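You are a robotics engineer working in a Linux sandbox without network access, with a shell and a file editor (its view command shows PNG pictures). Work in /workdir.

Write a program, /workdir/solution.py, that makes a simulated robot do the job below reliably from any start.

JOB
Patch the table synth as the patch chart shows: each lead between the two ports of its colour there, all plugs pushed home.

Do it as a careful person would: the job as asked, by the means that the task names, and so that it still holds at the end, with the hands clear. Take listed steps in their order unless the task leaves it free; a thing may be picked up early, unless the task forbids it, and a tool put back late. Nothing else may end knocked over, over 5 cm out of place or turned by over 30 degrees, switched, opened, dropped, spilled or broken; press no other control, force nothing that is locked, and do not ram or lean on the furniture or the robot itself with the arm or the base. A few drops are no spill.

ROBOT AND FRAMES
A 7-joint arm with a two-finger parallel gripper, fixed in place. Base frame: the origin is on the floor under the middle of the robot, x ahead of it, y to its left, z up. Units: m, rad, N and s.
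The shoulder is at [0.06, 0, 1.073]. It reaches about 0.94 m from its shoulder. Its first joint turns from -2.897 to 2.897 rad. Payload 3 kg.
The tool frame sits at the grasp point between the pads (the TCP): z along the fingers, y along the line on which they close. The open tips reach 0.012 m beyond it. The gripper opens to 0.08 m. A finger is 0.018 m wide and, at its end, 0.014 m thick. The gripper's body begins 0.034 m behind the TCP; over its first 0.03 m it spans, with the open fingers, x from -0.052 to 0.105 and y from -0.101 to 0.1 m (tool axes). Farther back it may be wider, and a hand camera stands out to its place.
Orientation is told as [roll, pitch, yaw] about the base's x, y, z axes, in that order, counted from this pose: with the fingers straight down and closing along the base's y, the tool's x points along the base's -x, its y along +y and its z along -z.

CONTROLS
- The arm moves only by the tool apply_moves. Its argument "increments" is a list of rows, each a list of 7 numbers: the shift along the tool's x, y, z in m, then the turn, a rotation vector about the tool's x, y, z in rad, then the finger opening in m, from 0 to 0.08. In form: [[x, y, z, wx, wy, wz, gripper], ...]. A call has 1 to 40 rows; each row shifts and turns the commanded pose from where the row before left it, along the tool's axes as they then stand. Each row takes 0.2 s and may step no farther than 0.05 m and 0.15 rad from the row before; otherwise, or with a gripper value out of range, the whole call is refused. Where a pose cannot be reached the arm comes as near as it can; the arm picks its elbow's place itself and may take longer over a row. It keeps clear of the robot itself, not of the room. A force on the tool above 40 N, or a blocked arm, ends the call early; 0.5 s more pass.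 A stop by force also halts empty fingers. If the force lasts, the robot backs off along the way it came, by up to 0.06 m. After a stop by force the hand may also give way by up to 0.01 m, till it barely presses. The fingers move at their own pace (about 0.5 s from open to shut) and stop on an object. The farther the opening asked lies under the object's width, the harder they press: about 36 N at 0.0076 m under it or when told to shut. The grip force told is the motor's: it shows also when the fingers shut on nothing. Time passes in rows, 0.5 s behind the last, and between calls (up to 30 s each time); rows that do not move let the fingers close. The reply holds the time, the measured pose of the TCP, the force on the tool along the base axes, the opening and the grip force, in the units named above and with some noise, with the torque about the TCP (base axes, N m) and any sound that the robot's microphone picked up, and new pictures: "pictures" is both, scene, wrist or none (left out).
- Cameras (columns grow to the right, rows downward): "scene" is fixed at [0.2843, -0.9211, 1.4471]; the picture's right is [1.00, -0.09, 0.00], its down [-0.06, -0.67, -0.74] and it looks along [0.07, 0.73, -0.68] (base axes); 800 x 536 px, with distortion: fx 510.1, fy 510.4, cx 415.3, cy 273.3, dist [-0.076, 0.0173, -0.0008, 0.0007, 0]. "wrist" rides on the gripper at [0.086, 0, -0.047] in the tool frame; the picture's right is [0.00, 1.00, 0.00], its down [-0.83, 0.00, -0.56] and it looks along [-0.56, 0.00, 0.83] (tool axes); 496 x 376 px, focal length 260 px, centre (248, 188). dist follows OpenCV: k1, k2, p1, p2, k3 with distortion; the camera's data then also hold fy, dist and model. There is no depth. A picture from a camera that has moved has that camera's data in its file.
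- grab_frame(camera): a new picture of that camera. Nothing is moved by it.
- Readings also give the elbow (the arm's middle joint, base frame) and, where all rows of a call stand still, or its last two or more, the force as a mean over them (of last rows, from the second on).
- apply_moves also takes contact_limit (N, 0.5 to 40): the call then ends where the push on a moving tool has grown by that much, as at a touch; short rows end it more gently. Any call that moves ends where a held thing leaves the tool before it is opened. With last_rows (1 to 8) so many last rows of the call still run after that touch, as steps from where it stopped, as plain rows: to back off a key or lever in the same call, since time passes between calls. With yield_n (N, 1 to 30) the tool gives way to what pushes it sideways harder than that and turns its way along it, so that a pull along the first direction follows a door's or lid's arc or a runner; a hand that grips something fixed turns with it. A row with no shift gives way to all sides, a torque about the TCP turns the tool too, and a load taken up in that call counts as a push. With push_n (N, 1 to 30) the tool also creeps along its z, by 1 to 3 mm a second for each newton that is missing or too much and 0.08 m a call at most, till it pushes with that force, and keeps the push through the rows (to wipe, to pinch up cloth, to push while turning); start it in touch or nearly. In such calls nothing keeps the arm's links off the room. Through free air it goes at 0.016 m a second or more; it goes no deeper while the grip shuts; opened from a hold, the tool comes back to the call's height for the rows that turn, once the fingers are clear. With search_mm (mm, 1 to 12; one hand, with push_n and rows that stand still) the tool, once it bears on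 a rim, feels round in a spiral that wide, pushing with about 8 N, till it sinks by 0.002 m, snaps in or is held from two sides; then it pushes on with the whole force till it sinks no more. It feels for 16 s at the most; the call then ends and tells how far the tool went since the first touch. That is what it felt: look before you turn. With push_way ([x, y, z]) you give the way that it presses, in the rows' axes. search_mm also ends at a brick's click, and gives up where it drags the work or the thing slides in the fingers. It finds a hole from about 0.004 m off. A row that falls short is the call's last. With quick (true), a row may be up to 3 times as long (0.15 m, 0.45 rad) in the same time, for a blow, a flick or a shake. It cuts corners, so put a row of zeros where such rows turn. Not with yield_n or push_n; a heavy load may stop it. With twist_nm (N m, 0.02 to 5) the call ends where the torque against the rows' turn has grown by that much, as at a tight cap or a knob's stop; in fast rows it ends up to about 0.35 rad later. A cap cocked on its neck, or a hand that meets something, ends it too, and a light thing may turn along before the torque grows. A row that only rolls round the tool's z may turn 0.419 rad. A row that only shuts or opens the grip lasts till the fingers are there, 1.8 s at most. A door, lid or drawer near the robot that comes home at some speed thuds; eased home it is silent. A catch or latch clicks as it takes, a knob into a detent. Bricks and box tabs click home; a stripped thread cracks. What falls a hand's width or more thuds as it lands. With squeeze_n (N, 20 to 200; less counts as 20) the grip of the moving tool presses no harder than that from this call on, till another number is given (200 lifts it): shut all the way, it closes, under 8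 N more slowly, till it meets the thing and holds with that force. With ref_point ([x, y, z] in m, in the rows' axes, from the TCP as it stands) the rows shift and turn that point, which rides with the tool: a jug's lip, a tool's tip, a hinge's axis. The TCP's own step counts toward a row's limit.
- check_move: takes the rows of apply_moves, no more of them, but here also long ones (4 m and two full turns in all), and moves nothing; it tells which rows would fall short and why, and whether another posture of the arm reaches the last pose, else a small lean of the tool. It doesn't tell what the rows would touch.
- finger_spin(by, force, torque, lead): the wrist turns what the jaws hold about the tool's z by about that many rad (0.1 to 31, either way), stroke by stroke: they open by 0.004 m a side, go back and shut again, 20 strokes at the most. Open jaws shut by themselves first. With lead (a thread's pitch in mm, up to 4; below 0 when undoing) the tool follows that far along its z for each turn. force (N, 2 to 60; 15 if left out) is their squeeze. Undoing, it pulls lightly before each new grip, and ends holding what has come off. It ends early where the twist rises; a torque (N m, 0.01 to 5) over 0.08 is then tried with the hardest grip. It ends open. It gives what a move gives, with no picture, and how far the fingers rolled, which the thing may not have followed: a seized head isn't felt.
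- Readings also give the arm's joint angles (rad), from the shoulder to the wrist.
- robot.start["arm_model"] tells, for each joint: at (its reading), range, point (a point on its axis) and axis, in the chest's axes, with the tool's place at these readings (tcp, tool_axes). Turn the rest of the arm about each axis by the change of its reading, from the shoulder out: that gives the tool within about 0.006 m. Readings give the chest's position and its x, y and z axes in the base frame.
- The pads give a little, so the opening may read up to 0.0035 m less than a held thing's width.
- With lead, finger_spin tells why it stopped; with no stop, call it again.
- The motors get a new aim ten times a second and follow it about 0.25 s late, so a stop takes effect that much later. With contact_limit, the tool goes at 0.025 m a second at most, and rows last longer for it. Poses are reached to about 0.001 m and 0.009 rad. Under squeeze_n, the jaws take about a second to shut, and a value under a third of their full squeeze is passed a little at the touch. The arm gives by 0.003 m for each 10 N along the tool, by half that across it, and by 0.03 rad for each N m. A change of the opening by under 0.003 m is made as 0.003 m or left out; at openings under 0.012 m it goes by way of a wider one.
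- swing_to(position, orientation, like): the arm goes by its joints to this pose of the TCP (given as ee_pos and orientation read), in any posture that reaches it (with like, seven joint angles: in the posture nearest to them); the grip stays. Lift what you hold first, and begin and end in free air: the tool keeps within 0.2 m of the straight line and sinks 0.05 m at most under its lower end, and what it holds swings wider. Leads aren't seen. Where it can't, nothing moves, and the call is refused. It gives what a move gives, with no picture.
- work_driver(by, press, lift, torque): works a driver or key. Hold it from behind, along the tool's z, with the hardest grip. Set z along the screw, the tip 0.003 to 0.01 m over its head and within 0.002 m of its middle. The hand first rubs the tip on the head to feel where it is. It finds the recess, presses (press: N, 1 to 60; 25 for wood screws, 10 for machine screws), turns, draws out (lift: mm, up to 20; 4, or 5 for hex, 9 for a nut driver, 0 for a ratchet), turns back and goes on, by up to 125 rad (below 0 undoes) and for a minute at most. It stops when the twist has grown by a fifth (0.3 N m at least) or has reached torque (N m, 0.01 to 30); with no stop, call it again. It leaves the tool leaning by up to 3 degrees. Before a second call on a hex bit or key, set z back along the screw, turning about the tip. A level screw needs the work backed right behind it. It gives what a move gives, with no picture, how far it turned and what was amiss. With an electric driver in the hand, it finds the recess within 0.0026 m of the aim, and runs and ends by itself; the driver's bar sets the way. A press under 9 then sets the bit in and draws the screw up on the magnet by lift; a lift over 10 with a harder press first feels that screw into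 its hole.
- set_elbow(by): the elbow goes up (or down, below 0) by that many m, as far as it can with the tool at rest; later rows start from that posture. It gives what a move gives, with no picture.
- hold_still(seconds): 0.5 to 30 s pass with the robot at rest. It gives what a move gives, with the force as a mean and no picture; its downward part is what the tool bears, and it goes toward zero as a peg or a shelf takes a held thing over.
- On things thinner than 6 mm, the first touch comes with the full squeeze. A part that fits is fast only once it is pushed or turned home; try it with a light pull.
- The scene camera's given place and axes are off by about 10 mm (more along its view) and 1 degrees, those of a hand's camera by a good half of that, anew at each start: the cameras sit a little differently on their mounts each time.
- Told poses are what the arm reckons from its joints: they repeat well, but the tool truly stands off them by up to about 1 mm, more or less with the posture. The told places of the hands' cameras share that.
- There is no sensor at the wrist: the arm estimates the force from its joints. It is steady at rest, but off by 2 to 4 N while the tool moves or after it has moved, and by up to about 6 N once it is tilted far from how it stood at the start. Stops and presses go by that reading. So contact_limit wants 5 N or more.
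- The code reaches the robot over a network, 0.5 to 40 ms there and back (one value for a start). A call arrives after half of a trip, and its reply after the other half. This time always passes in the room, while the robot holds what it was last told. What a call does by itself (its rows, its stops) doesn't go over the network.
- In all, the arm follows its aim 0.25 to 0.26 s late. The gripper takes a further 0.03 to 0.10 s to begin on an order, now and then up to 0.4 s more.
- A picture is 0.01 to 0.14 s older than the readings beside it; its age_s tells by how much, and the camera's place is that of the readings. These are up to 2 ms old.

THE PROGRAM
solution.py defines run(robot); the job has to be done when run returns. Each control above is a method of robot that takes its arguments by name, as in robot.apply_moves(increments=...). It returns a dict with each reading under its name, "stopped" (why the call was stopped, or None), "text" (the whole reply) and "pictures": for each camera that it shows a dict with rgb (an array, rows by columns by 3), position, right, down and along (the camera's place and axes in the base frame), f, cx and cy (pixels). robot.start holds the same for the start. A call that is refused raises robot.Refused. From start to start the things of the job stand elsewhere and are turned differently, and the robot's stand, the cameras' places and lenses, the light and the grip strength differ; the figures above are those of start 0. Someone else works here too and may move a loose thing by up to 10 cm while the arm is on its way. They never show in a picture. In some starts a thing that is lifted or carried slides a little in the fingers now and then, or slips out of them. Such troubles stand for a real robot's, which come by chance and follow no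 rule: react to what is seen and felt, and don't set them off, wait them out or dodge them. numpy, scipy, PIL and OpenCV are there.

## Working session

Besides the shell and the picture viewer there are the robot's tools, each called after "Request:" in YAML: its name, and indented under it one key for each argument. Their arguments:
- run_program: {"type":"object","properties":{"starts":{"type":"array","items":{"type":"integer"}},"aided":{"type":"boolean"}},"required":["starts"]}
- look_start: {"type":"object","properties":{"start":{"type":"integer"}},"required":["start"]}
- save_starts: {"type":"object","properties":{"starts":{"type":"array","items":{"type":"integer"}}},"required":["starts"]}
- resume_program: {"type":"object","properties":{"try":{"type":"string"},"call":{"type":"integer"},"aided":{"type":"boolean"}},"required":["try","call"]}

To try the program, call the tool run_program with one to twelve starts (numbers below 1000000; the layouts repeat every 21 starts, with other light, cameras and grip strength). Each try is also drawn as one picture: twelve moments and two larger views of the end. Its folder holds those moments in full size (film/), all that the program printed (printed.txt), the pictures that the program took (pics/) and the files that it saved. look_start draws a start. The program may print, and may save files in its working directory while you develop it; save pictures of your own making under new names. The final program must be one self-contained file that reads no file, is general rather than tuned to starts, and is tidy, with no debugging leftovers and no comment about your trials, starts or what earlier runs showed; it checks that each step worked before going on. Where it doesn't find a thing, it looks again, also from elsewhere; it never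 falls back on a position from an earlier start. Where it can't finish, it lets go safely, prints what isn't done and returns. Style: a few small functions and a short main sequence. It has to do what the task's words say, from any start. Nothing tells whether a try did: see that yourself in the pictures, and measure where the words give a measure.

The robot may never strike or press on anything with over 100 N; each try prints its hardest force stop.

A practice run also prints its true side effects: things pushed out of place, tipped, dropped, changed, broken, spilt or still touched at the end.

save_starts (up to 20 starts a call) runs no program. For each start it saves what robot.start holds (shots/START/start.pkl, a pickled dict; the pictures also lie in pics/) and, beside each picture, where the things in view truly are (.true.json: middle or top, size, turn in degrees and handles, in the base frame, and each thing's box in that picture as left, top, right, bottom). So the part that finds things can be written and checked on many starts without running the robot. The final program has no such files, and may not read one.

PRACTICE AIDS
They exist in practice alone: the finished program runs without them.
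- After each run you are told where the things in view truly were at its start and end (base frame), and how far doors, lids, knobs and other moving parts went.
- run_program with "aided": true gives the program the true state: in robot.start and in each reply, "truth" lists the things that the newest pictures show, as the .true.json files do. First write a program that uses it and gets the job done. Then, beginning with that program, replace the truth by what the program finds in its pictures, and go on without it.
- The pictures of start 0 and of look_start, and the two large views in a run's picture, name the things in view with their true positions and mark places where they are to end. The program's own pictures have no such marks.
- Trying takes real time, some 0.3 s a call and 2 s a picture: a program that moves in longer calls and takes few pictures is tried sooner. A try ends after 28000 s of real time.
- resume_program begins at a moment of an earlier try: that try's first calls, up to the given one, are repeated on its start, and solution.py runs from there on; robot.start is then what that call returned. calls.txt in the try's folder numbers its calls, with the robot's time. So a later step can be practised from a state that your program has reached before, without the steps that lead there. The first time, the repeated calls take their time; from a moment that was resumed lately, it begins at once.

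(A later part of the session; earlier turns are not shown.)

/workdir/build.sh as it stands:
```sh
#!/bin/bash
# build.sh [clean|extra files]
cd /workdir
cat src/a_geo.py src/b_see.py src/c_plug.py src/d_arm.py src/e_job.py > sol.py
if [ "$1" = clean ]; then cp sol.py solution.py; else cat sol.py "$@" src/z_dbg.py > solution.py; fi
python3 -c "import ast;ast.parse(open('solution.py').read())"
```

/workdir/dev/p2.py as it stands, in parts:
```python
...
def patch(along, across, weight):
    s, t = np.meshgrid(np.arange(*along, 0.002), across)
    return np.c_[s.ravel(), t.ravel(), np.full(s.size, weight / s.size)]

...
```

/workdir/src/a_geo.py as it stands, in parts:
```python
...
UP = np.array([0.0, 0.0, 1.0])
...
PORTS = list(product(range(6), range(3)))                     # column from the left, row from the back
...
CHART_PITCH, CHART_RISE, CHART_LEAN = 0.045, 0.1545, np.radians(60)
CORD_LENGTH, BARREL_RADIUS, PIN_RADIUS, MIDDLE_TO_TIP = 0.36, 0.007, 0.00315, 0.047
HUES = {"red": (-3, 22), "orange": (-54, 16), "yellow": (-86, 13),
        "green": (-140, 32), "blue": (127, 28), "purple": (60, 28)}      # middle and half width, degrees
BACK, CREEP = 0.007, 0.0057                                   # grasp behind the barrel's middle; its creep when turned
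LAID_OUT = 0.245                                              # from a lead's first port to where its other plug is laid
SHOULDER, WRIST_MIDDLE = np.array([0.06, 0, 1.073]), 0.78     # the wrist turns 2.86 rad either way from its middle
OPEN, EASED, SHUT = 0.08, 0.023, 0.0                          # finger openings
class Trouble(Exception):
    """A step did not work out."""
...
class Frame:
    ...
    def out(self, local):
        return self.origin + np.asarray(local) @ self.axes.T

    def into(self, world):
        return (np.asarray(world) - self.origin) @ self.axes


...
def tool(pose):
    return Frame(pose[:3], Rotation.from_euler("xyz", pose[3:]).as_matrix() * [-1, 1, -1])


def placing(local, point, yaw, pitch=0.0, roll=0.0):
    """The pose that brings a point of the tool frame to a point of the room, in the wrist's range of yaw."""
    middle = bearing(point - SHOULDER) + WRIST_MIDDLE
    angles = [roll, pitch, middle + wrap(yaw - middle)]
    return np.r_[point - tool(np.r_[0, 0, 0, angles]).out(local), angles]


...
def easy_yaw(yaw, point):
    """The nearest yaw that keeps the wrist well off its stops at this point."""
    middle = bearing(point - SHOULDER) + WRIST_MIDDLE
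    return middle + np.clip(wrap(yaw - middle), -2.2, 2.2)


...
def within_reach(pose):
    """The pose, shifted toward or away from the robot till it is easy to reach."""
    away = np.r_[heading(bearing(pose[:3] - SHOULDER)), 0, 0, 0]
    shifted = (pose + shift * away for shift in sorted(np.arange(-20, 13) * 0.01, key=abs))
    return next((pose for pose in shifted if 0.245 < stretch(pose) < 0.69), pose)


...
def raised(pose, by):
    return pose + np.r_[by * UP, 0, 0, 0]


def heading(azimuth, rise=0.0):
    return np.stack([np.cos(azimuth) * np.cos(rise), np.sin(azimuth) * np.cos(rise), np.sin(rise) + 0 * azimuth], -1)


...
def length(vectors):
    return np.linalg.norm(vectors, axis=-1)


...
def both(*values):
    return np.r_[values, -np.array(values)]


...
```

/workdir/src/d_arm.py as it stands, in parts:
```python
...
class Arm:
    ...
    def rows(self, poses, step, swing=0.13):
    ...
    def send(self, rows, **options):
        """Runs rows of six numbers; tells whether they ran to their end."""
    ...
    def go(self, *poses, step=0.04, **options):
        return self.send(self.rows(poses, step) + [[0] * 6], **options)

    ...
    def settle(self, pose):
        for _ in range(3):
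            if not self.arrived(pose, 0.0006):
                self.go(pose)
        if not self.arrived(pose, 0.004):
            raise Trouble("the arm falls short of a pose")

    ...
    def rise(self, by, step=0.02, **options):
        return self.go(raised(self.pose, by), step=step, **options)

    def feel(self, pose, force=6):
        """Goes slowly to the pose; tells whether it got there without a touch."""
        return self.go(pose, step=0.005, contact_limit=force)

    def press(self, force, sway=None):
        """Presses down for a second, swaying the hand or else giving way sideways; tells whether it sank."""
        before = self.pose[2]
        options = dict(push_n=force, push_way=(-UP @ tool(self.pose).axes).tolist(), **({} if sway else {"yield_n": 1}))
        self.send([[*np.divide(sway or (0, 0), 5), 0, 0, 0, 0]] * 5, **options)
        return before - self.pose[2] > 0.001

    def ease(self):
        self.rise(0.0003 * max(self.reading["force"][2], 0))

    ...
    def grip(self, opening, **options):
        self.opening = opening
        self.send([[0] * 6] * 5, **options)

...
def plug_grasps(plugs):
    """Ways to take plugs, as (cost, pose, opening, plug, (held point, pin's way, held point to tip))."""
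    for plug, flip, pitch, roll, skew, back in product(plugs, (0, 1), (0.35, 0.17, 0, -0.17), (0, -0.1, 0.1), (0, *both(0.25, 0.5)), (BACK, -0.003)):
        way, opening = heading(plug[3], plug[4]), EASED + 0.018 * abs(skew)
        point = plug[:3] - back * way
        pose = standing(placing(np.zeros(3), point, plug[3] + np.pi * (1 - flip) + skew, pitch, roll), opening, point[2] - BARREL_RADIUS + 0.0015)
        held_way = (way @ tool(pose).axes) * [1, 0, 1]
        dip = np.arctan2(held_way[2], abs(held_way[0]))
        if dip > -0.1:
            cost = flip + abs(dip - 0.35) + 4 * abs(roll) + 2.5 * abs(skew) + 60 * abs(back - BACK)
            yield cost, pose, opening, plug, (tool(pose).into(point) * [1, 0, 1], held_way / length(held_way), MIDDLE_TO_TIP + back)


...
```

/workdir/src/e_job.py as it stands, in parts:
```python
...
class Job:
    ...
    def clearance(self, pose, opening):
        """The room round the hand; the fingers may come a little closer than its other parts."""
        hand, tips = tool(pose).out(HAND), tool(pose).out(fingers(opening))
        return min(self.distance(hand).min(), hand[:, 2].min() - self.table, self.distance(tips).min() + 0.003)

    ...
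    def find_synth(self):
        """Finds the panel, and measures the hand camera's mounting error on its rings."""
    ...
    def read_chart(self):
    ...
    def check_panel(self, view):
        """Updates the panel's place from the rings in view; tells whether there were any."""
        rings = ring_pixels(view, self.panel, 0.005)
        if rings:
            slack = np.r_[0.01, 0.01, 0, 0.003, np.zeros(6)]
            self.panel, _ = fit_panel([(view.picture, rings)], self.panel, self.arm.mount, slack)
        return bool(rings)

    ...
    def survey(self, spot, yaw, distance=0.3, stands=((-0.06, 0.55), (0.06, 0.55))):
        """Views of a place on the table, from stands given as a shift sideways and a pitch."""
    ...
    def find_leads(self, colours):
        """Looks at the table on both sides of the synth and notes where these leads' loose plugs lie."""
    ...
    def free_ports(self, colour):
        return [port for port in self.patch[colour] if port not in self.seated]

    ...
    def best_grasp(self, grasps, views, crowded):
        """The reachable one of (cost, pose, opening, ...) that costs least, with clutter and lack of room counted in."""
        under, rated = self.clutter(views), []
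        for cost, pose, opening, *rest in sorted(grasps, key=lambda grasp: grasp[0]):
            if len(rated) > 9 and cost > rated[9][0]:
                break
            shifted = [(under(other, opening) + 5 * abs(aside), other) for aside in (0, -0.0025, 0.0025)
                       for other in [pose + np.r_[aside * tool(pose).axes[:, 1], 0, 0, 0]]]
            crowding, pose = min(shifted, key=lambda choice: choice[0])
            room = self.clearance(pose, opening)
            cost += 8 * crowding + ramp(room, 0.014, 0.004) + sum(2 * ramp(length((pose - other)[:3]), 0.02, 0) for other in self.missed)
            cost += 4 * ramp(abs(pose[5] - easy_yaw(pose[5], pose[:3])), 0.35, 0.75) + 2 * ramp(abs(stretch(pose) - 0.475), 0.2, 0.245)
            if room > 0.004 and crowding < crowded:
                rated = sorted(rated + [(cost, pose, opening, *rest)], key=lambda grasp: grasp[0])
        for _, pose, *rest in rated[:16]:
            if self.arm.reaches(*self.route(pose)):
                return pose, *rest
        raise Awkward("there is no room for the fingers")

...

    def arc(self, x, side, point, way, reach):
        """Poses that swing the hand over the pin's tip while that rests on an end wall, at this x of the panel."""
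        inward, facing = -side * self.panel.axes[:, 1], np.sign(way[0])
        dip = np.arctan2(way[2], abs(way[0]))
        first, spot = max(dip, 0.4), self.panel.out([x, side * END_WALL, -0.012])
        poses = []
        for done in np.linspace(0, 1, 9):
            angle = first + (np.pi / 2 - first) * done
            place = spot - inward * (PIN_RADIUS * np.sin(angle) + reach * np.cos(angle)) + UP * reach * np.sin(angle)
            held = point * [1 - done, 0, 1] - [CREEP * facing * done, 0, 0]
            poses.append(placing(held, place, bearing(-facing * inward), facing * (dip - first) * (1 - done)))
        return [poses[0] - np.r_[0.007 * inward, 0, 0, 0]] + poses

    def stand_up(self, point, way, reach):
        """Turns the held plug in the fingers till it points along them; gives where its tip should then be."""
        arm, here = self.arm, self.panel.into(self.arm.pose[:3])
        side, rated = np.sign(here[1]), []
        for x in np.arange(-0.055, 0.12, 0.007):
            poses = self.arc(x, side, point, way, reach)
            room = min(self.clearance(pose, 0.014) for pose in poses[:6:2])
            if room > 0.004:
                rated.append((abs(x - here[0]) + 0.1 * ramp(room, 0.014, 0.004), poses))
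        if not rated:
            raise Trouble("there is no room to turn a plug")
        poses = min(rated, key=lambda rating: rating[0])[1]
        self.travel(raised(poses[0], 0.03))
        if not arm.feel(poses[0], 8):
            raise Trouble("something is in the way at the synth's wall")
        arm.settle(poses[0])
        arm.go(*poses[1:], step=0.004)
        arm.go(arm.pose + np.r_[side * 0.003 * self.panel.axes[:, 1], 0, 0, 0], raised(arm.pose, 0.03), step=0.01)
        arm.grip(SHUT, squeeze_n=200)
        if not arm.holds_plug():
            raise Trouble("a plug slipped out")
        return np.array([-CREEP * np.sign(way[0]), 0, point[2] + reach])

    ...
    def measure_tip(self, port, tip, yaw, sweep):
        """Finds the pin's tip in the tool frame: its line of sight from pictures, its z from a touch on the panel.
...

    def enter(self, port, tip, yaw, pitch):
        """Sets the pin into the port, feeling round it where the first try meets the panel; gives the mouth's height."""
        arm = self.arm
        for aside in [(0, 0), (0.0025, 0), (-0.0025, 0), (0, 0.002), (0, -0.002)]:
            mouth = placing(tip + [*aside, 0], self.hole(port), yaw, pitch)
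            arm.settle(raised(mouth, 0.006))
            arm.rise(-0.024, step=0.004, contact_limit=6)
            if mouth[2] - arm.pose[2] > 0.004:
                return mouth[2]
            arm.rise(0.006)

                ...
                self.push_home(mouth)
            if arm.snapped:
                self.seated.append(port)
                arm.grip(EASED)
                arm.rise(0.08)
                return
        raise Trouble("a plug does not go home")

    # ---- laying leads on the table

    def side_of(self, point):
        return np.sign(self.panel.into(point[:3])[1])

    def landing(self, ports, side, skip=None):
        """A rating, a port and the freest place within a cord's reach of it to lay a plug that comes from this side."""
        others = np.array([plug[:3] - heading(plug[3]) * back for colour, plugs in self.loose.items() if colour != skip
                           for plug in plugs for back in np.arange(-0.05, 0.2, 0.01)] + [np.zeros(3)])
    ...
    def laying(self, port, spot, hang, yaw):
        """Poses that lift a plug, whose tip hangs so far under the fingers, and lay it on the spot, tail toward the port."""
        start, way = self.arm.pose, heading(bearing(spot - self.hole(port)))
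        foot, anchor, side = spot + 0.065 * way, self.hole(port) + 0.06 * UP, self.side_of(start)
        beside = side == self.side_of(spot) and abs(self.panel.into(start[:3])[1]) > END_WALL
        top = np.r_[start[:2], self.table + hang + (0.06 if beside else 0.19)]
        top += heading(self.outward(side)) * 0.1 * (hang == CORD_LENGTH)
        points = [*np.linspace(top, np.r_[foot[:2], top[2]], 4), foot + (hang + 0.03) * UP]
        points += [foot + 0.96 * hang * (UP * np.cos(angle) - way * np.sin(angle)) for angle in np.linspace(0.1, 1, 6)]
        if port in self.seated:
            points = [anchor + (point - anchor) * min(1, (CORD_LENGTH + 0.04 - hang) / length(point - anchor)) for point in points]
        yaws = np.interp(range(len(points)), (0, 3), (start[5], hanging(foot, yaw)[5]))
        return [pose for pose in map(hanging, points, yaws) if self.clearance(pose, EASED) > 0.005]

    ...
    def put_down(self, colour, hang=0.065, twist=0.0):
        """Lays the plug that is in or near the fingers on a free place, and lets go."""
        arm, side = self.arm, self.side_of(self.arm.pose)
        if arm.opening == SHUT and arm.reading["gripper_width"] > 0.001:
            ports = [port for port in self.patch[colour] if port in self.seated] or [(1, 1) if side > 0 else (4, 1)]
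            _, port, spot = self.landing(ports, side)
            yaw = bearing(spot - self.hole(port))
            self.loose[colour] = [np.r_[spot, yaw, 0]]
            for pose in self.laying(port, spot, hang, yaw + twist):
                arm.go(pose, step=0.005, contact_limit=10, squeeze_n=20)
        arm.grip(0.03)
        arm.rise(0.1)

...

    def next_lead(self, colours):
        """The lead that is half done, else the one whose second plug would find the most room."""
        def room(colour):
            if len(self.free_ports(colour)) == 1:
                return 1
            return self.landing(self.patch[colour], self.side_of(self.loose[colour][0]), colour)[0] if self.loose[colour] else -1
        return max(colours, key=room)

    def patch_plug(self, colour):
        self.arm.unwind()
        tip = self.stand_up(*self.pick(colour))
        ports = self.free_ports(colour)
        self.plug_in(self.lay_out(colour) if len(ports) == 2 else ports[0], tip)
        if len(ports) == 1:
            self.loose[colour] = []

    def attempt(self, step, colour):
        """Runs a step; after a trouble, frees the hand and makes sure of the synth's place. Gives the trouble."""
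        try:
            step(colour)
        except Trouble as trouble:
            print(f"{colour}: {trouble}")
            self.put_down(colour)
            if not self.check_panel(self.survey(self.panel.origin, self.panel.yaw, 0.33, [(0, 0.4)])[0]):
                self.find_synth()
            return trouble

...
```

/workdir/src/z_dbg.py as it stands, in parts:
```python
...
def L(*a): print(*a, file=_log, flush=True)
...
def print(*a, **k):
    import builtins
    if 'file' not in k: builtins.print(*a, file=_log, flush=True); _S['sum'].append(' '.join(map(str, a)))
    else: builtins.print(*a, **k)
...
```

```bash
cd /workdir && for r in runs/022_* runs/023_*; do echo $r; awk '/truth in hand/{t=$0} /^> enter/{print substr(t,18,60), "|", substr($0,9,70)}' $r/log.txt; done | cut -c1-150
```

```text
runs/022_start0
 | [[4, 2], [-0.0051 -0.0004  0.0625], -1.3650, -0.0092] call 50 t 104.0 
 | [[5, 0], [-0.0069  0.0004  0.0638], -1.5030, 0.0180] call 91 t 170.9 q
purple plug [-0.004  -0.0004  0.028 ] 1 | [[4, 1], [-0.0058  0.0001  0.0652], -1.5660, 0.0014] call 158 t 292.6 
purple plug [-0.0039 -0.0005  0.025 ] 0 | [[0, 1], [-0.0058  0.0004  0.0627], -1.5040, 0.0015] call 196 t 356.3 
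blue plug [-0.0036 -0.0006  0.027 ] 2 | [[4, 0], [-0.0047 -0.0007  0.0645], -1.7630, -0.0159] call 237 t 430.5
blue plug [-0.0036 -0.0006  0.027 ] 2 | [[2, 1], [-0.007  -0.0001  0.0685], -1.5060, 0.0187] call 280 t 496.0 
red plug [-0.0041 -0.0001  0.0257] 1 | [[1, 0], [-0.0046  0.0003  0.0639], 1.4350, -0.0176] call 318 t 564.6 
red plug [-0.0063  0.0001  0.0272] 1 | [[0, 0], [-0.0047  0.0001  0.065 ], 1.6420, -0.0157] call 355 t 624.1 
orange plug [-0.0044 -0.0002  0.0266] 1 | [[1, 2], [-0.0058  0.0004  0.0642], 1.0360, 0.0014] call 397 t 692.1 q
orange plug [ 0.0054 -0.0002  0.0231] 2 | [[3, 0], [0.0026 0.0002 0.0611], -1.5050, 0.0506] call 433 t 760.7 q [
orange plug [ 0.0054 -0.0002  0.0231] 2 | [[3, 1], [0.0052 0.0013 0.064 ], -1.4970, -0.1707] call 476 t 838.5 q 
orange plug [ 0.0054 -0.0002  0.0231] 2 | [[3, 1], [-0.0019 -0.0002  0.063 ], -1.5020, -0.0597] call 547 t 947.1
yellow plug [0.0181 0.0001 0.008 ] 87 | [[1, 1], [0.0025 0.0001 0.0586], 1.4350, -0.1401] call 608 t 1051.9 q 
yellow plug [-0.0052  0.0002  0.0294] 1 | [[1, 1], [-0.0054  0.0004  0.0668], 1.4990, -0.0041] call 659 t 1149.9
yellow plug [ 0.0033 -0.0004  0.0207] 1 | [[2, 0], [0.0023 0.0002 0.0583], -1.4320, 0.0581] call 694 t 1211.8 q 
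runs/022_start14
 | [[4, 2], [-0.0028 -0.0001  0.0647], -1.3980, -0.0451] call 54 t 106.5 
 | [[5, 0], [-0.0058  0.0001  0.0608], -1.5310, 0.0020] call 93 t 172.6 q
purple plug [-0.0042  0.0001  0.0295] 3 | [[4, 1], [-0.0045 -0.0004  0.067 ], -1.4680, -0.0181] call 136 t 248.5
purple plug [-0.0059 -0.001   0.0277] 3 | [[0, 1], [-0.0061 -0.0011  0.0646], -1.5340, 0.0054] call 171 t 310.3 
purple plug [-0.0059 -0.001   0.0277] 3 | [[3, 1], [-0.0068 -0.0004  0.064 ], -1.4680, 0.0165] call 215 t 390.8 
purple plug [-0.0059 -0.001   0.0277] 3 | [[5, 1], [-0.0057 -0.0001  0.0646], -1.5360, -0.0005] call 249 t 448.3
red plug [-0.0039  0.0006  0.026 ] 4 | [[1, 0], [-0.0015  0.0003  0.0625], 1.7420, -0.0669] call 294 t 522.5 
red plug [-0.0047 -0.0001  0.0253] 2 | [[0, 0], [-0.0022 -0.0004  0.062 ], 1.6010, -0.0562] call 333 t 588.2 
red plug [-0.0047 -0.0001  0.0253] 2 | [[1, 2], [-0.0067  0.0027  0.0685], 1.3410, 0.0148] call 388 t 676.4 q
orange plug [-0.0038  0.0005  0.0266] 1 | [[1, 2], [-0.0033  0.0004  0.063 ], 1.3390, -0.0376] call 433 t 762.0 
blue plug [-0.0037  0.0003  0.0295] 1 | [[4, 0], [-0.006   0.0001  0.0666], -1.6060, 0.0051] call 481 t 843.8 
blue plug [-0.0052 -0.0002  0.0275] 3 | [[2, 1], [-0.0065 -0.0004  0.0642], -1.5380, 0.0127] call 517 t 905.0 
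yellow plug [-0.0034 -0.0007  0.0249] 1 | [[2, 0], [-0.0033 -0.0001  0.062 ], -1.6080, -0.0387] call 560 t 973.8
runs/022_start5
 | [[4, 2], [-0.0066 -0.0007  0.0647], -0.5977, 0.0146] call 54 t 105.5 q
 | [[5, 0], [-0.0055 -0.0009  0.0669], -0.6670, -0.0028] call 90 t 168.0 
purple plug [-0.0045 -0.0009  0.0278] 1 | [[4, 1], [-0.0064 -0.0009  0.0669], -0.5907, 0.0099] call 133 t 237.9 
purple plug [-0.0031 -0.      0.0259] 6 | [[0, 1], [-0.0027 -0.001   0.0655], -0.1842, -0.0459] call 174 t 303.1
blue plug [-0.0066 -0.      0.027 ] 1 | [[4, 0], [-0.0095 -0.001   0.0664], -0.5840, 0.0572] call 214 t 376.3 
blue plug [-0.0066 -0.      0.027 ] 1 | [[2, 1], [-0.0087 -0.0015  0.0706], -0.3812, 0.0418] call 250 t 436.0 
orange plug [-0.0044  0.      0.0269] 3 | [[3, 0], [-0.0055 -0.0011  0.0664], -0.4886, -0.0028] call 396 t 689.4
orange plug [-0.0048 -0.0009  0.0287] 2 | [[1, 2], [-0.0068 -0.0012  0.0679], -0.2534, 0.0160] call 432 t 750.0 
yellow plug [-0.0031 -0.0007  0.0254] 4 | [[2, 0], [-0.0066 -0.0017  0.0647], -0.3950, 0.0146] call 474 t 815.7 
yellow plug [ 0.0011 -0.0008  0.0222] 4 | [[1, 1], [-0.0025 -0.0012  0.0614], -0.2802, -0.0521] call 532 t 900.2
runs/022_start9
 | [[4, 1], [-0.0084  0.0004  0.0648], -1.1820, 0.0421] call 57 t 106.1 q
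 | [[0, 1], [-0.0076  0.0007  0.0664], -0.9554, 0.0289] call 98 t 174.9 q
 | [[4, 2], [-0.0082 -0.0001  0.064 ], -1.2855, 0.0388] call 136 t 241.0 
 | [[5, 0], [-0.0071  0.0009  0.0663], -1.4158, 0.0212] call 173 t 306.1 
 | [[4, 0], [-0.0061  0.0009  0.0686], -1.3255, 0.0058] call 218 t 384.6 
 | [[2, 1], [-0.0171  0.0004  0.0643], -1.1195, 0.1775] call 294 t 510.6 
 | [[3, 1], [-0.0038  0.0001  0.0647], -1.2111, -0.0299] call 334 t 582.8
 | [[5, 1], [-0.0079  0.0004  0.0657], -1.4083, 0.0333] call 371 t 643.6 
 | [[1, 0], [-0.0055  0.0009  0.0654], 1.7590, -0.0025] call 421 t 722.4 
 | [[0, 0], [-0.0026  0.0008  0.0667], 1.4940, -0.0458] call 459 t 783.5 
 | [[1, 2], [-0.0063  0.0014  0.0668], 1.3610, 0.0085] call 506 t 855.9 q
orange plug [ 0.0076 -0.0004  0.0289] 2 | [[3, 0], [ 0.0066 -0.0058  0.0644], -1.2356, -0.0133] call 547 t 923.9
orange plug [ 0.0076 -0.0004  0.0289] 2 | [[3, 0], [-0.0064  0.0012  0.0664], 1.4970, 0.0099] call 607 t 1013.0 
yellow plug [-0.0044  0.0004  0.0279] 0 | [[1, 1], [-0.0068  0.0007  0.0639], 1.5620, 0.0172] call 648 t 1091.7 
yellow plug [ 0.0068 -0.0004  0.0263] 2 | [[2, 0], [0.005  0.0001 0.062 ], -1.1517, 0.0108] call 684 t 1162.1 q 
runs/023_start0
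blue plug [-0.0036 -0.      0.0263] 2 | [[4, 0], [-0.0042  0.0003  0.0641], 1.6420, -0.0228] call 49 t 100.6 q
blue plug [ 0.     -0.0001  0.0109] 7 | [[2, 1], [-0.0053  0.0006  0.0483], 1.6410, -0.0088] call 99 t 183.4 q
blue plug [0.0011 0.0001 0.0108] 3 | [[2, 1], [-0.0008  0.0004  0.0481], 1.6410, -0.1025] call 127 t 222.3 
blue plug [ 0.0026 -0.0003  0.0097] 3 | [[2, 1], [0.0057 0.0002 0.0482], 1.6410, -0.2360] call 154 t 260.4 q [
blue plug [-0.0026 -0.0006  0.0263] 3 | [[2, 1], [-0.0062 -0.0006  0.0642], -1.5080, 0.0078] call 219 t 390.2 
runs/023_start10
 | [[4, 1], [-0.0042 -0.0001  0.0691], -0.5080, -0.0212] call 52 t 102.8 
 | [[0, 1], [-0.0071 -0.0004  0.0711], -0.6410, 0.0201] call 161 t 303.5 
runs/023_start5
 | [[3, 1], [-0.0019  0.      0.064 ], 2.4780, -0.0590] call 97 t 197.0 q
 | [[5, 1], [-0.0046 -0.0006  0.0683], -0.6670, -0.0155] call 180 t 361.9
runs/023_start9
 | [[1, 0], [-0.0069  0.0014  0.0686], 1.5590, 0.0174] call 75 t 149.7 q 
red plug [0.006  0.0003 0.0241] 2 | [[0, 0], [0.0053 0.0011 0.0601], -0.9974, 0.0059] call 167 t 312.5 q [
```

```bash
cd /workdir && grep -v "^> best_grasp\|^> loose_plugs\|^< locate" runs/023_start9/log.txt | cut -c1-230 | sed -n '20,140p' | grep -v "^< loose_plugs \[\]" | head -90
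```

```text
< loose_plugs [[0.9388, [0.5364 0.4141 0.7362 4.6163 0.    ]], [0.9091, [0.501  0.4179 0.7362 4.6288 0.    ]]] cpu 1.6
< loose_plugs [[0.6503, [0.6733 0.2477 0.7754 1.5565 0.0253]]] cpu 1.6
  pic 009_find_leads
  pic 010_find_leads
< loose_plugs [[0.9858, [ 0.6161 -0.1105  0.7362  1.5934  0.    ]], [0.9848, [ 0.652  -0.1099  0.7362  1.5905  0.    ]]] cpu 1.5
< loose_plugs [[0.8299, [ 0.406  -0.1455  0.7362  1.2305  0.    ]], [0.7913, [ 0.44   -0.1575  0.7362  1.2277  0.    ]]] cpu 1.9
< loose_plugs [[0.8731, [ 0.527  -0.1587  0.7362  1.5793  0.    ]], [0.8582, [ 0.4908 -0.1592  0.7362  1.5675  0.    ]]] cpu 1.9
> pick [red] call 21 t 44.3 q [0.206, 0.401, -0.798, 1.841, 0.764, 1.403, 0.771]
> locate [red] call 21 t 44.3 q [0.206, 0.401, -0.798, 1.841, 0.764, 1.403, 0.771]
  pic 011_locate
  pic 012_locate
< loose_plugs [[0.9708, [0.6052 0.3691 0.7362 4.7095 0.    ]], [0.9593, [0.5692 0.3697 0.7362 4.7089 0.    ]]] cpu 1.5
< best_grasp [[0.5693 0.3767 0.745  0.     0.35   1.5673], 0.0230, [0.5692 0.3697 0.7362 4.7089 0.    ], [[-0.003   0.      0.0083], [ 0.9394 -0.      0.3429], 0.0540]] cpu 0.2
  pic 013_pick
  pic 014_pick
< loose_plugs [[0.9467, [0.6053 0.3713 0.7362 4.7188 0.    ]], [0.9298, [0.5689 0.3718 0.7362 4.7245 0.    ]]] cpu 0.9
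< best_grasp [[0.5688 0.3788 0.745  0.     0.35   1.583 ], 0.0230, [0.5689 0.3718 0.7362 4.7245 0.    ], [[-0.003   0.      0.0083], [ 0.9394 -0.      0.3429], 0.0540]] cpu 0.2
> take [[0.5688 0.3788 0.745  0.     0.35   1.583 ]] call 31 t 64.2 q [0.817, 0.707, -0.138, 1.674, -0.201, 1.004, -0.738]
< pick [[-0.003   0.      0.0083], [ 0.9394 -0.      0.3429], 0.0540] cpu 2.9
   39 {} [0.5438, 0.1763, 0.9229] [0.004, -0.005, 1.585] F [0.7, 0.1, 0.1] 0.0499 thud None
> patch_plug [red] call 39 t 82.0 q [0.583, 0.129, -0.234, 2.335, 0.056, 0.684, -1.278]
> pick [red] call 39 t 82.0 q [0.583, 0.129, -0.234, 2.335, 0.056, 0.684, -1.278]
> locate [red] call 39 t 82.0 q [0.583, 0.129, -0.234, 2.335, 0.056, 0.684, -1.278]
  pic 015_locate
  pic 016_locate
< loose_plugs [[0.9678, [0.5858 0.3258 0.7362 0.2771 0.    ]]] cpu 1.6
< best_grasp [[0.5791 0.3239 0.7452 0.1    0.     3.4187], 0.0230, [0.5858 0.3258 0.7362 0.2771 0.    ], [[ 0.     -0.      0.0089], [ 1. -0. -0.], 0.0540]] cpu 0.3
  pic 017_pick
  pic 018_pick
< loose_plugs [[0.9284, [0.584  0.3246 0.7362 0.2719 0.    ]], [0.8713, [ 0.5457  0.1796  0.7818  5.6277 -0.074 ]]] cpu 1.4
< best_grasp [[0.5772 0.3227 0.7452 0.1    0.     3.4135], 0.0230, [0.584  0.3246 0.7362 0.2719 0.    ], [[ 0.     -0.      0.0089], [ 1. -0. -0.], 0.0540]] cpu 0.3
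> take [[0.5772 0.3227 0.7452 0.1    0.     3.4135]] call 49 t 95.5 q [0.541, 0.562, 0.033, 1.951, -0.192, 0.668, -2.697]
< pick [[ 0.     -0.      0.0089], [ 1. -0. -0.], 0.0540] cpu 3.7
> stand_up [[ 0.     -0.      0.0089], [ 1. -0. -0.], 0.0540] call 56 t 106.5 q [0.557, 0.641, 0.014, 1.941, -0.197, 0.597, -2.677]
< stand_up [-0.0057  0.      0.0629] cpu 0.1
> lay_out [red] call 61 t 123.9 q [0.848, 0.457, -0.347, 2.082, 0.258, 0.641, -1.166]
< lay_out [1, 0] cpu 0.0
> measure_tip [[1, 0], [-0.0057  0.      0.0629], 1.5590, 0.0110] call 64 t 137.5 q [0.768, 0.307, -0.396, 2.122, 0.169, 0.738, -1.297]
  pic 019_measure_tip
  pic 020_measure_tip
   70 {'contact_limit': 6} [0.6049, 0.1884, 0.8428] [0.0, 0.002, 1.558] F [-1.2, 2.0, 0.9] 0.0126  stopped in row 4: the force on the tool changed by as much as was asked; th
  pic 021_measure_tip
< find_pin [0.66172165, 0.0014, 0.0688] cpu 0.0
< measure_tip [-0.0069  0.0014  0.0686] cpu 0.3
> enter [[1, 0], [-0.0069  0.0014  0.0686], 1.5590, 0.0174] call 75 t 149.7 q [0.7, 0.407, -0.356, 2.162, 0.251, 0.607, -1.396]
   78 {'contact_limit': 6} [0.594, 0.1878, 0.8299] [0.004, 0.021, 1.561] F [-1.1, -1.1, -1.6] 0.0125  stopped in row 8: the force on the tool changed by as much as was asked; th
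< enter 0.8429 cpu 0.0
> push_home [0.8429] call 78 t 153.7 q [0.693, 0.473, -0.34, 2.145, 0.25, 0.574, -1.384]
   79 {'push_n': 14, 'yield_n': 1} [0.594, 0.1875, 0.8252] [0.0, 0.016, 1.56] F [0.7, -0.8, 8.0] 0.0125  None
   80 {'push_n': 29, 'yield_n': 1} [0.5934, 0.1871, 0.8132] [0.0, 0.012, 1.561] F [-2.3, -1.7, 21.6] 0.0126 snap None
   81 {} [0.5931, 0.187, 0.8133] [0.0, 0.017, 1.559] F [3.1, 0.2, 7.7] 0.0126  None
> patch_plug [red] call 83 t 161.3 q [0.703, 0.337, -0.365, 2.159, 0.159, 0.688, -1.328]
> pick [red] call 83 t 161.3 q [0.703, 0.337, -0.365, 2.159, 0.159, 0.688, -1.328]
> locate [red] call 83 t 161.3 q [0.703, 0.337, -0.365, 2.159, 0.159, 0.688, -1.328]
  pic 022_locate
  pic 023_locate
< loose_plugs [[0.9632, [0.5514 0.4102 0.7362 1.4104 0.    ]]] cpu 1.0
  short row 2, 3, 4, 5 (row 2: the arm is stretched; short by 0.004 m and 0.175 rad; another posture of the arm reaches the last pose)
  short row 2, 3, 4 (row 2: the arm is stretched; short by 0.003 m and 0.14 rad; another posture of the arm reaches the last pose)
  short row 2, 3 (row 2: the arm is stretched; short by 0.001 m and 0.07 rad; another posture of the arm reaches the last pose)
  short row 2, 3, 4, 5, 6 (row 2: the arm is stretched; short by 0.006 m and 0.209 rad; another posture of the arm reaches the last pose)
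< best_grasp [[0.5478 0.4031 0.7456 0.1    0.     1.6604], 0.0275, [0.5514 0.4102 0.7362 1.4104 0.    ], [[ 0.     -0.      0.0092], [-0.9997 -0.     -0.0255], 0.0540]] cpu 0.3
  pic 024_pick
  pic 025_pick
< loose_plugs [[0.9428, [0.5512 0.4121 0.7362 1.4095 0.    ]]] cpu 0.6
< best_grasp [[ 0.5497  0.4165  0.748  -0.1     0.35    4.0511], 0.0320, [0.5512 0.4121 0.7362 1.4095 0.    ], [[-0.004   0.      0.0109], [ 0.9216 -0.      0.3882], 0.0440]] cpu 0.3
> take [[ 0.5497  0.4165  0.748  -0.1     0.35    4.0511]] call 97 t 178.3 q [0.885, 0.644, -0.222, 1.81, 0.265, 0.803, -1.152]
   103 {'contact_limit': 7} [0.5492, 0.4169, 0.7555] [-0.103, 0.353, -2.229] F [-0.7, 0.9, 3.2] 0.032  stopped in row 7: the force on the tool changed by as much as was asked; th
! take: something lies in the fingers' way
! pick: something lies in the fingers' way
! patch_plug: something lies in the fingers' way
red: something lies in the fingers' way
> put_down [red] call 103 t 191.6 q [0.286, 0.803, 0.361, 2.004, -0.291, 0.086, -3.279]
  pic 026_
> tow [red] call 107 t 202.7 q [0.443, 0.232, -0.253, 1.972, 0.161, 1.337, 0.197]
  pic 027_tow
  pic 028_tow
  pic 029_tow
< best_grasp [[0.5359 0.3557 0.7471 0.     0.3    1.0569], 0.0140, 0.1119, 0.0000] cpu 0.3
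> take [[0.5359 0.3557 0.7471 0.     0.3    1.0569], 0.0050] call 114 t 211.1 q [0.609, 0.339, 0.07, 1.841, -0.152, 1.068, -0.737]
   118 {'contact_limit': 7} [0.5354, 0.3552, 0.7443] [0.005, 0.3, 1.06] F [-2.0, 0.4, 0.5] 0.0139  stopped in row 7: the force on the tool changed by as much as was asked; th
> put_down [red, 0.1119, 0.0000] call 119 t 220.4 q [0.667, 0.785, -0.002, 1.759, -0.14, 0.883, -0.286]
> patch_plug [red] call 132 t 250.2 q [0.529, 0.607, 0.148, 1.691, -0.119, 0.855, -0.824]
> pick [red] call 132 t 250.2 q [0.529, 0.607, 0.148, 1.691, -0.119, 0.855, -0.824]
> locate [red] call 132 t 250.2 q [0.529, 0.607, 0.148, 1.691, -0.119, 0.855, -0.824]
  pic 030_locate
  pic 031_locate
< loose_plugs [[0.9708, [0.5857 0.4456 0.7362 1.6832 0.    ]]] cpu 1.1
< best_grasp [[ 0.5865  0.4386  0.744   0.     -0.17    1.6832], 0.0230, [0.5857 0.4456 0.7362 1.6832 0.    ], [[ 0.0013 -0.      0.0077], [-0.9856 -0.      0.1692], 0.0540]] cpu 0.3
  pic 032_pick
```

```bash
cd /workdir && cp -r src src_v3 && python3 - <<'EOF'
import re
def sub(path, a, b):
    s = open(path).read(); assert s.count(a) == 1, (path, a, s.count(a)); open(path, 'w').write(s.replace(a, b))
d, e, g = 'src/d_arm.py', 'src/e_job.py', 'src/a_geo.py'
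sub(d, '''    def press(self, force, sway=None):
        """Presses down for a second, swaying the hand or else giving way sideways; tells whether it sank."""
        before = self.pose[2]
        options = dict(push_n=force, push_way=(-UP @ tool(self.pose).axes).tolist(), **({} if sway else {"yield_n": 1}))
        self.send([[*np.divide(sway or (0, 0), 5), 0, 0, 0, 0]] * 5, **options)
        return before - self.pose[2] > 0.001
''', '''    def press(self, force, *poses):
        """Presses down while going slowly to the poses, or else while giving way sideways; tells whether it sank."""
        before = self.pose[2]
        options = dict(push_n=force, push_way=(-UP @ tool(self.pose).axes).tolist(), **({} if poses else {"yield_n": 1}))
        self.send(self.rows(poses, 0.001) or [[0] * 6] * 5, **options)
        return before - self.pose[2] > 0.001
''')
sub(d, '''(cost, pose, opening, plug, (held point, pin's way, held point to tip))."""
    for plug, flip, pitch, roll, skew, back in product(plugs, (0, 1), (0.35, 0.17, 0, -0.17), (0, -0.1, 0.1), (0, *both(0.25, 0.5)), (BACK, -0.003)):
        way, opening = heading(plug[3], plug[4]), EASED + 0.018 * abs(skew)
        point = plug[:3] - back * way
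''', '''(cost, pose, opening, plug, (held point and pin's way in the tool frame))."""
    for plug, flip, pitch, roll, skew in product(plugs, (0, 1), (0.35, 0.17, 0, -0.17), (0, -0.1, 0.1), (0, *both(0.25, 0.5))):
        way, opening = heading(plug[3], plug[4]), EASED + 0.018 * abs(skew)
        point = plug[:3] - BACK * way
''')
sub(d, '''2.5 * abs(skew) + 60 * abs(back - BACK)
            yield cost, pose, opening, plug, (tool(pose).into(point) * [1, 0, 1], held_way / length(held_way), MIDDLE_TO_TIP + back)''',
'''2.5 * abs(skew)
            yield cost, pose, opening, plug, (tool(pose).into(point) * [1, 0, 1], held_way / length(held_way))''')
sub(g, '''CORD_LENGTH, BARREL_RADIUS, PIN_RADIUS, MIDDLE_TO_TIP = 0.36, 0.007, 0.00315, 0.047''', '''CORD_LENGTH, BARREL_RADIUS, PIN_RADIUS = 0.36, 0.007, 0.00315''')
sub(g, '''BACK, CREEP = 0.007, 0.0057                                   # grasp behind the barrel's middle; its creep when turned
LAID_OUT = 0.245                                              # from a lead's first port to where its other plug is laid
''', '''BACK, TO_TIP = 0.007, 0.054                                   # from the grasp to the barrel's middle and the pin's tip
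CREEP = 0.0057                                                # how far a plug creeps in the fingers as it is turned
LAID_OUT, TETHER = 0.245, 0.265                               # from a lead's first port to its other plug: laid, at most
''')
sub(e, '0.35, 0.75) + 2', '0.25, 0.65) + 2')
sub(e, 'def arc(self, x, side, point, way, reach):', 'def arc(self, x, side, point, way):')
sub(e, '+ reach * np.cos(angle)) + UP * reach * np.sin(angle)', '+ TO_TIP * np.cos(angle)) + UP * TO_TIP * np.sin(angle)')
sub(e, 'def stand_up(self, point, way, reach):', 'def stand_up(self, point, way):')
sub(e, 'self.arc(x, side, point, way, reach)', 'self.arc(x, side, point, way)')
sub(e, 'point[2] + reach])', 'point[2] + TO_TIP])')
s = open(e).read()
i, j = s.index('    def enter('), s.index('    # ---- laying leads')
s = s[:i] + '''    def depth(self, tip):
        return self.panel.origin[2] - tool(self.arm.pose).out(tip)[2]

    def enter(self, port, tip, yaw, pitch):
        """Sets the pin into the port, feeling round it where the first try meets the panel; tells whether it is in."""
        arm = self.arm
        for aside in [(0, 0), (0.0025, 0), (-0.0025, 0), (0, 0.002), (0, -0.002)]:
            arm.settle(placing(tip + [*aside, 0], self.hole(port) + 0.006 * UP, yaw, pitch))
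            arm.rise(-0.024, step=0.004, contact_limit=6)
            if self.depth(tip) > 0.004:
                return True
            arm.rise(0.006)

    def push_home(self, port, tip):
        """Works the pin down its port, rocking it where it wedges, and pushes till it snaps in; else draws it out."""
        arm, hole = self.arm, self.hole(port)
        roll, pitch, yaw = arm.pose[3:]
        leans = [(0.08, 0), (-0.08, 0), (0, 0.05), (0, -0.05), (0.17, 0), (-0.17, 0), (0, 0)]
        while leans and self.depth(tip) < 0.015:
            if not arm.press(14):
                arm.press(14, placing(tool(arm.pose).into(hole), hole, yaw, *np.add((pitch, roll), leans.pop(0))))
        for _ in range(6):
            if not arm.snapped and 0.015 <= self.depth(tip) < 0.038:
                arm.press(29)
        arm.ease()
        if not arm.snapped:
            arm.ease()
            arm.snapped = not arm.feel(raised(arm.pose, self.depth(tip) + 0.005), 14) and self.depth(tip) > 0.025

    def plug_in(self, port, tip):
        arm = self.arm
        arm.snapped, yaw = False, easy_yaw(arm.pose[5], self.hole(port))
        for sweep in (0.011, 0.018, 0.018):
            found = self.measure_tip(port, tip, yaw, sweep)
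            if self.enter(port, found, yaw, np.clip((tip[0] - found[0]) / found[2], -0.15, 0.15)):
                self.push_home(port, found)
            if arm.snapped:
                self.seated.append(port)
                arm.grip(EASED)
                arm.rise(0.08)
                return
        raise Trouble("a plug does not go home")

''' + s[j:]
open(e, 'w').write(s)
sub(e, '''        foot, anchor, side = spot + 0.065 * way, self.hole(port) + 0.06 * UP, self.side_of(start)
''', '''        foot, side = spot + 0.065 * way, self.side_of(start)
''')
sub(e, '''        if port in self.seated:
            points = [anchor + (point - anchor) * min(1, (CORD_LENGTH + 0.04 - hang) / length(point - anchor)) for point in points]
''', '')
sub(e, '''            for pose in self.laying(port, spot, hang, yaw + twist):
                arm.go(pose, step=0.005, contact_limit=10, squeeze_n=20)
''', '''            anchor, slack = self.hole(port) + 0.06 * UP, min(TETHER, CORD_LENGTH + 0.04 - hang) if port in self.seated else 1
            for pose in self.laying(port, spot, hang, yaw + twist):
                pose[:3] = anchor + (pose[:3] - anchor) * min(1, slack / length(pose[:3] - anchor))
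                if self.clearance(pose, EASED) > 0.005 and not arm.go(pose, step=0.005, contact_limit=10, squeeze_n=20):
                    slack = length(arm.pose[:3] - anchor) - 0.012
''')
sub(e, '''"""Lays the plug that is in or near the fingers on a free place, and lets go."""''', '''"""Lays the plug that is in or near the fingers on a free place, never pulling its cord taut, and lets go."""''')
s = open(e).read()
i = s.index('    def attempt(')
s = s[:i] + '''    def recover(self, colour):
        """Frees the hand and makes sure of the synth's place."""
        self.put_down(colour)
        if self.check_panel(self.survey(self.panel.origin, self.panel.yaw, 0.33, [(0, 0.4)])[0]) < 0.4 * (len(PORTS) - len(self.seated)):
            self.find_synth()

    def attempt(self, step, *colour):
        """Runs a step; gives its trouble, if there was any."""
        try:
            step(*colour)
        except (Trouble, self.arm.robot.Refused) as trouble:
            print(*colour, trouble, sep=": ")
            return trouble

    def look_round(self):
        self.find_synth()
        self.read_chart()
        self.find_leads(self.patch)
        self.lanes = self.panel.into(np.reshape([plug[:3] for plugs in self.loose.values() for plug in plugs], (-1, 3)))

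    def patch_leads(self, colours):
        failures = dict.fromkeys(colours, 0)
        while waiting := [colour for colour in colours if self.free_ports(colour) and failures[colour] < 8]:
            colour = self.next_lead(waiting)
            trouble = self.attempt(self.patch_plug, colour)
            if trouble:
                failures[colour] += 1
                self.attempt(self.recover, colour)
            if isinstance(trouble, Awkward) and self.attempt(self.tow, colour):
                self.attempt(self.recover, colour)

    def withdraw(self):
        self.arm.grip(OPEN)
        self.arm.go(within_reach(np.r_[self.arm.pose[:2], 1.1, 0, 0, self.arm.pose[5]]))


def run(robot):
    job = Job(robot)
    if job.attempt(job.look_round) and job.attempt(job.look_round):
        print("Not done: no lead is patched.")
    else:
        job.patch_leads(job.patch)
        missing = [f"{colour} at column {column + 1}, row {row + 1}" for colour in job.patch for column, row in job.free_ports(colour)]
        print("Not done: " + "; ".join(missing) if missing else "All plugs are home.")
    job.attempt(job.withdraw)
'''
open(e, 'w').write(s)
sub(e, '''tells whether there were any."""''', '''gives their number."""''')
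sub(e, 'return bool(rings)', 'return len(rings)')
EOF
grep -n "MIDDLE_TO_TIP\|reach\b" src/*.py | head; ./build.sh
```

```text
src/a_geo.py:75:    return within_reach(placing(seen, point, easy_yaw(yaw, point), pitch))
src/a_geo.py:90:def within_reach(pose):
src/a_geo.py:91:    """The pose, shifted toward or away from the robot till it is easy to reach."""
src/a_geo.py:101:    return within_reach(placing(np.zeros(3), point, easy_yaw(yaw, point), -lean * np.cos(aside), lean * np.sin(aside)))
src/b_see.py:104:def ring_pixels(view, panel, reach):
src/b_see.py:105:    """The pixels of the middles of those rings that show within reach of their places, by port number."""
src/b_see.py:109:        points = lattice(level(place), (reach + 0.02,) * 2, 0.001)
src/d_arm.py:53:            self.go(within_reach(np.r_[self.pose[:2], pose[2:]]), pose)
src/e_job.py:41:            across = [within_reach(pose) for pose in np.linspace(*ends, int(length((goal - start)[:2]) / 0.1) + 2)]
src/e_job.py:57:        arm.go(within_reach(np.r_[arm.pose[:2], 1.12, 0, 0, arm.pose[5]]))
```

```bash
cd /workdir && python3 - <<'EOF'
def sub(path, a, b):
    s = open(path).read(); assert s.count(a) == 1, (path, a, s.count(a)); open(path, 'w').write(s.replace(a, b))
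e = 'src/e_job.py'
sub(e, '[(0, 0.4)])[0]) < 0.4 * (len(PORTS) - len(self.seated)):', '[(0, 0.4)])[0]) < 2:')
s = open(e).read()
i, j = s.index('    def next_lead('), s.index('    def patch_plug(')
s = s[:i] + '''    def readiness(self, colour):
        """Rates a half done lead highest, and the others by the room that their second plug would find."""
        if len(self.free_ports(colour)) == 1:
            return 1
        return self.landing(self.patch[colour], self.side_of(self.loose[colour][0]), colour)[0] if self.loose[colour] else -1

''' + s[j:]
open(e, 'w').write(s)
sub(e, 'colour = self.next_lead(waiting)', 'colour = max(waiting, key=lambda colour: self.readiness(colour) - 0.02 * failures[colour])')
EOF
cat > dev/x2.py <<'EOF'

_X = {'n': 0, 'p': 0}
_enter = Job.enter
def _enter2(s, port, tip, yaw, pitch):
    _X['n'] += 1
    extra = {1: 0.13, 2: -0.13, 5: 0.2, 6: -0.2}.get(_X['n'], 0)
    if extra: L('EXTRA', extra)
    return _enter(s, port, tip, yaw, pitch + extra)
Job.enter = _enter2
_plug_in = Job.plug_in
def _plug_in2(s, port, tip):
    _X['p'] += 1
    if _X['p'] == 4:
        s.measure_tip(port, tip, easy_yaw(s.arm.pose[5], s.hole(port)), 0.011); raise Trouble('on purpose')
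    return _plug_in(s, port, tip)
Job.plug_in = _plug_in2
EOF
cat > dev/brief.py <<'EOF'
import sys,re
for d in sys.argv[1:]:
    print('==',d); out=''; seen=False
    for l in open(d+'/log.txt'):
        l=l.rstrip()
        if l.startswith('> patch_plug'):
            print(out); m=re.match(r'> patch_plug \[(\w+).*call (\d+) t (\S+)',l); out=f'{m[1]} c{m[2]} t{float(m[3]):.0f}:'; seen=False
        elif l.startswith('EXTRA'): out+=' X'+l[6:]
        elif l.startswith('> take'):
            v=[float(x) for x in re.findall(r'-?\d+\.\d*',l)]
            if abs(v[3])>.01 or abs(v[4]-.35)>.01: out+=f' g(r{v[3]:.1f} p{v[4]:.2f})'
        elif l.startswith('< pick') and '-0.9' in l[30:45]: out+=' flip'
        elif 'truth in hand' in l and 'MT' in out: tilt=l.split()[-1]
        elif l.startswith('> enter'): out+=f' tilt{tilt} pitch{float(re.findall(r"-?\d+\.\d*",l)[4]):.2f}'
        elif l.startswith('> measure_tip'): out+=' MT'+l[15:21].replace(' ',''); tilt='?'
        elif l.startswith('> tow'): out+=' TOW'
        elif l.startswith('> put_down'): out+=' PUT'
        elif l.startswith('> find_leads') and out: out+=' SEARCH'
        elif l.startswith('  pic') and 'pick' in l and ' pic' not in out: out+=' pic'+l[6:9]
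        elif 'push_n' in l: out+=('P' if "'push_n': 29" in l else 'p' if 'yield' in l else 'r')+('!' if 'snap' in l else '')+(' STOP' if 'above 40' in l else '')
        elif l.startswith('> push_home'): out+=' '
        elif l.startswith('! ') and not l.startswith('! patch_plug'): out+=' !'+l[2:60] if l.split(': ')[-1] not in out else ''
        elif l.startswith('  short'): out+='~'
        elif l.startswith('  reach'): out+=' SWING' if 'swing_to' in l else ' REACH'
        elif 'thud' in l: out+=' THUD'
        elif 'above 40' in l or 'blocked' in l or 'left the' in l: out+=' STOP'
        elif "'contact_limit': 10" in l and 'stopped' in l: out+=' tug'
        elif l.startswith('Not') or l.startswith('All'): out+='\n'+l
    print(out)
EOF
python3 dev/brief.py runs/023_start9 2>&1 | tail; python3 --version; ./build.sh dev/x2.py
```

```text
== runs/023_start9
 pic013 THUD
red c39 t82: pic017 g(r0.1 p0.00) MT[1,0] tilt? pitch0.02 pP!
red c83 t161:~~~~ pic024 g(r-0.1 p0.35) !take: something lies in the fingers' way PUT TOW g(r0.0 p0.30) PUT
red c132 t250: pic032 g(r0.0 p-0.17) flip MT[0,0] tilt2 pitch0.01 P!
Python 3.13.15
```

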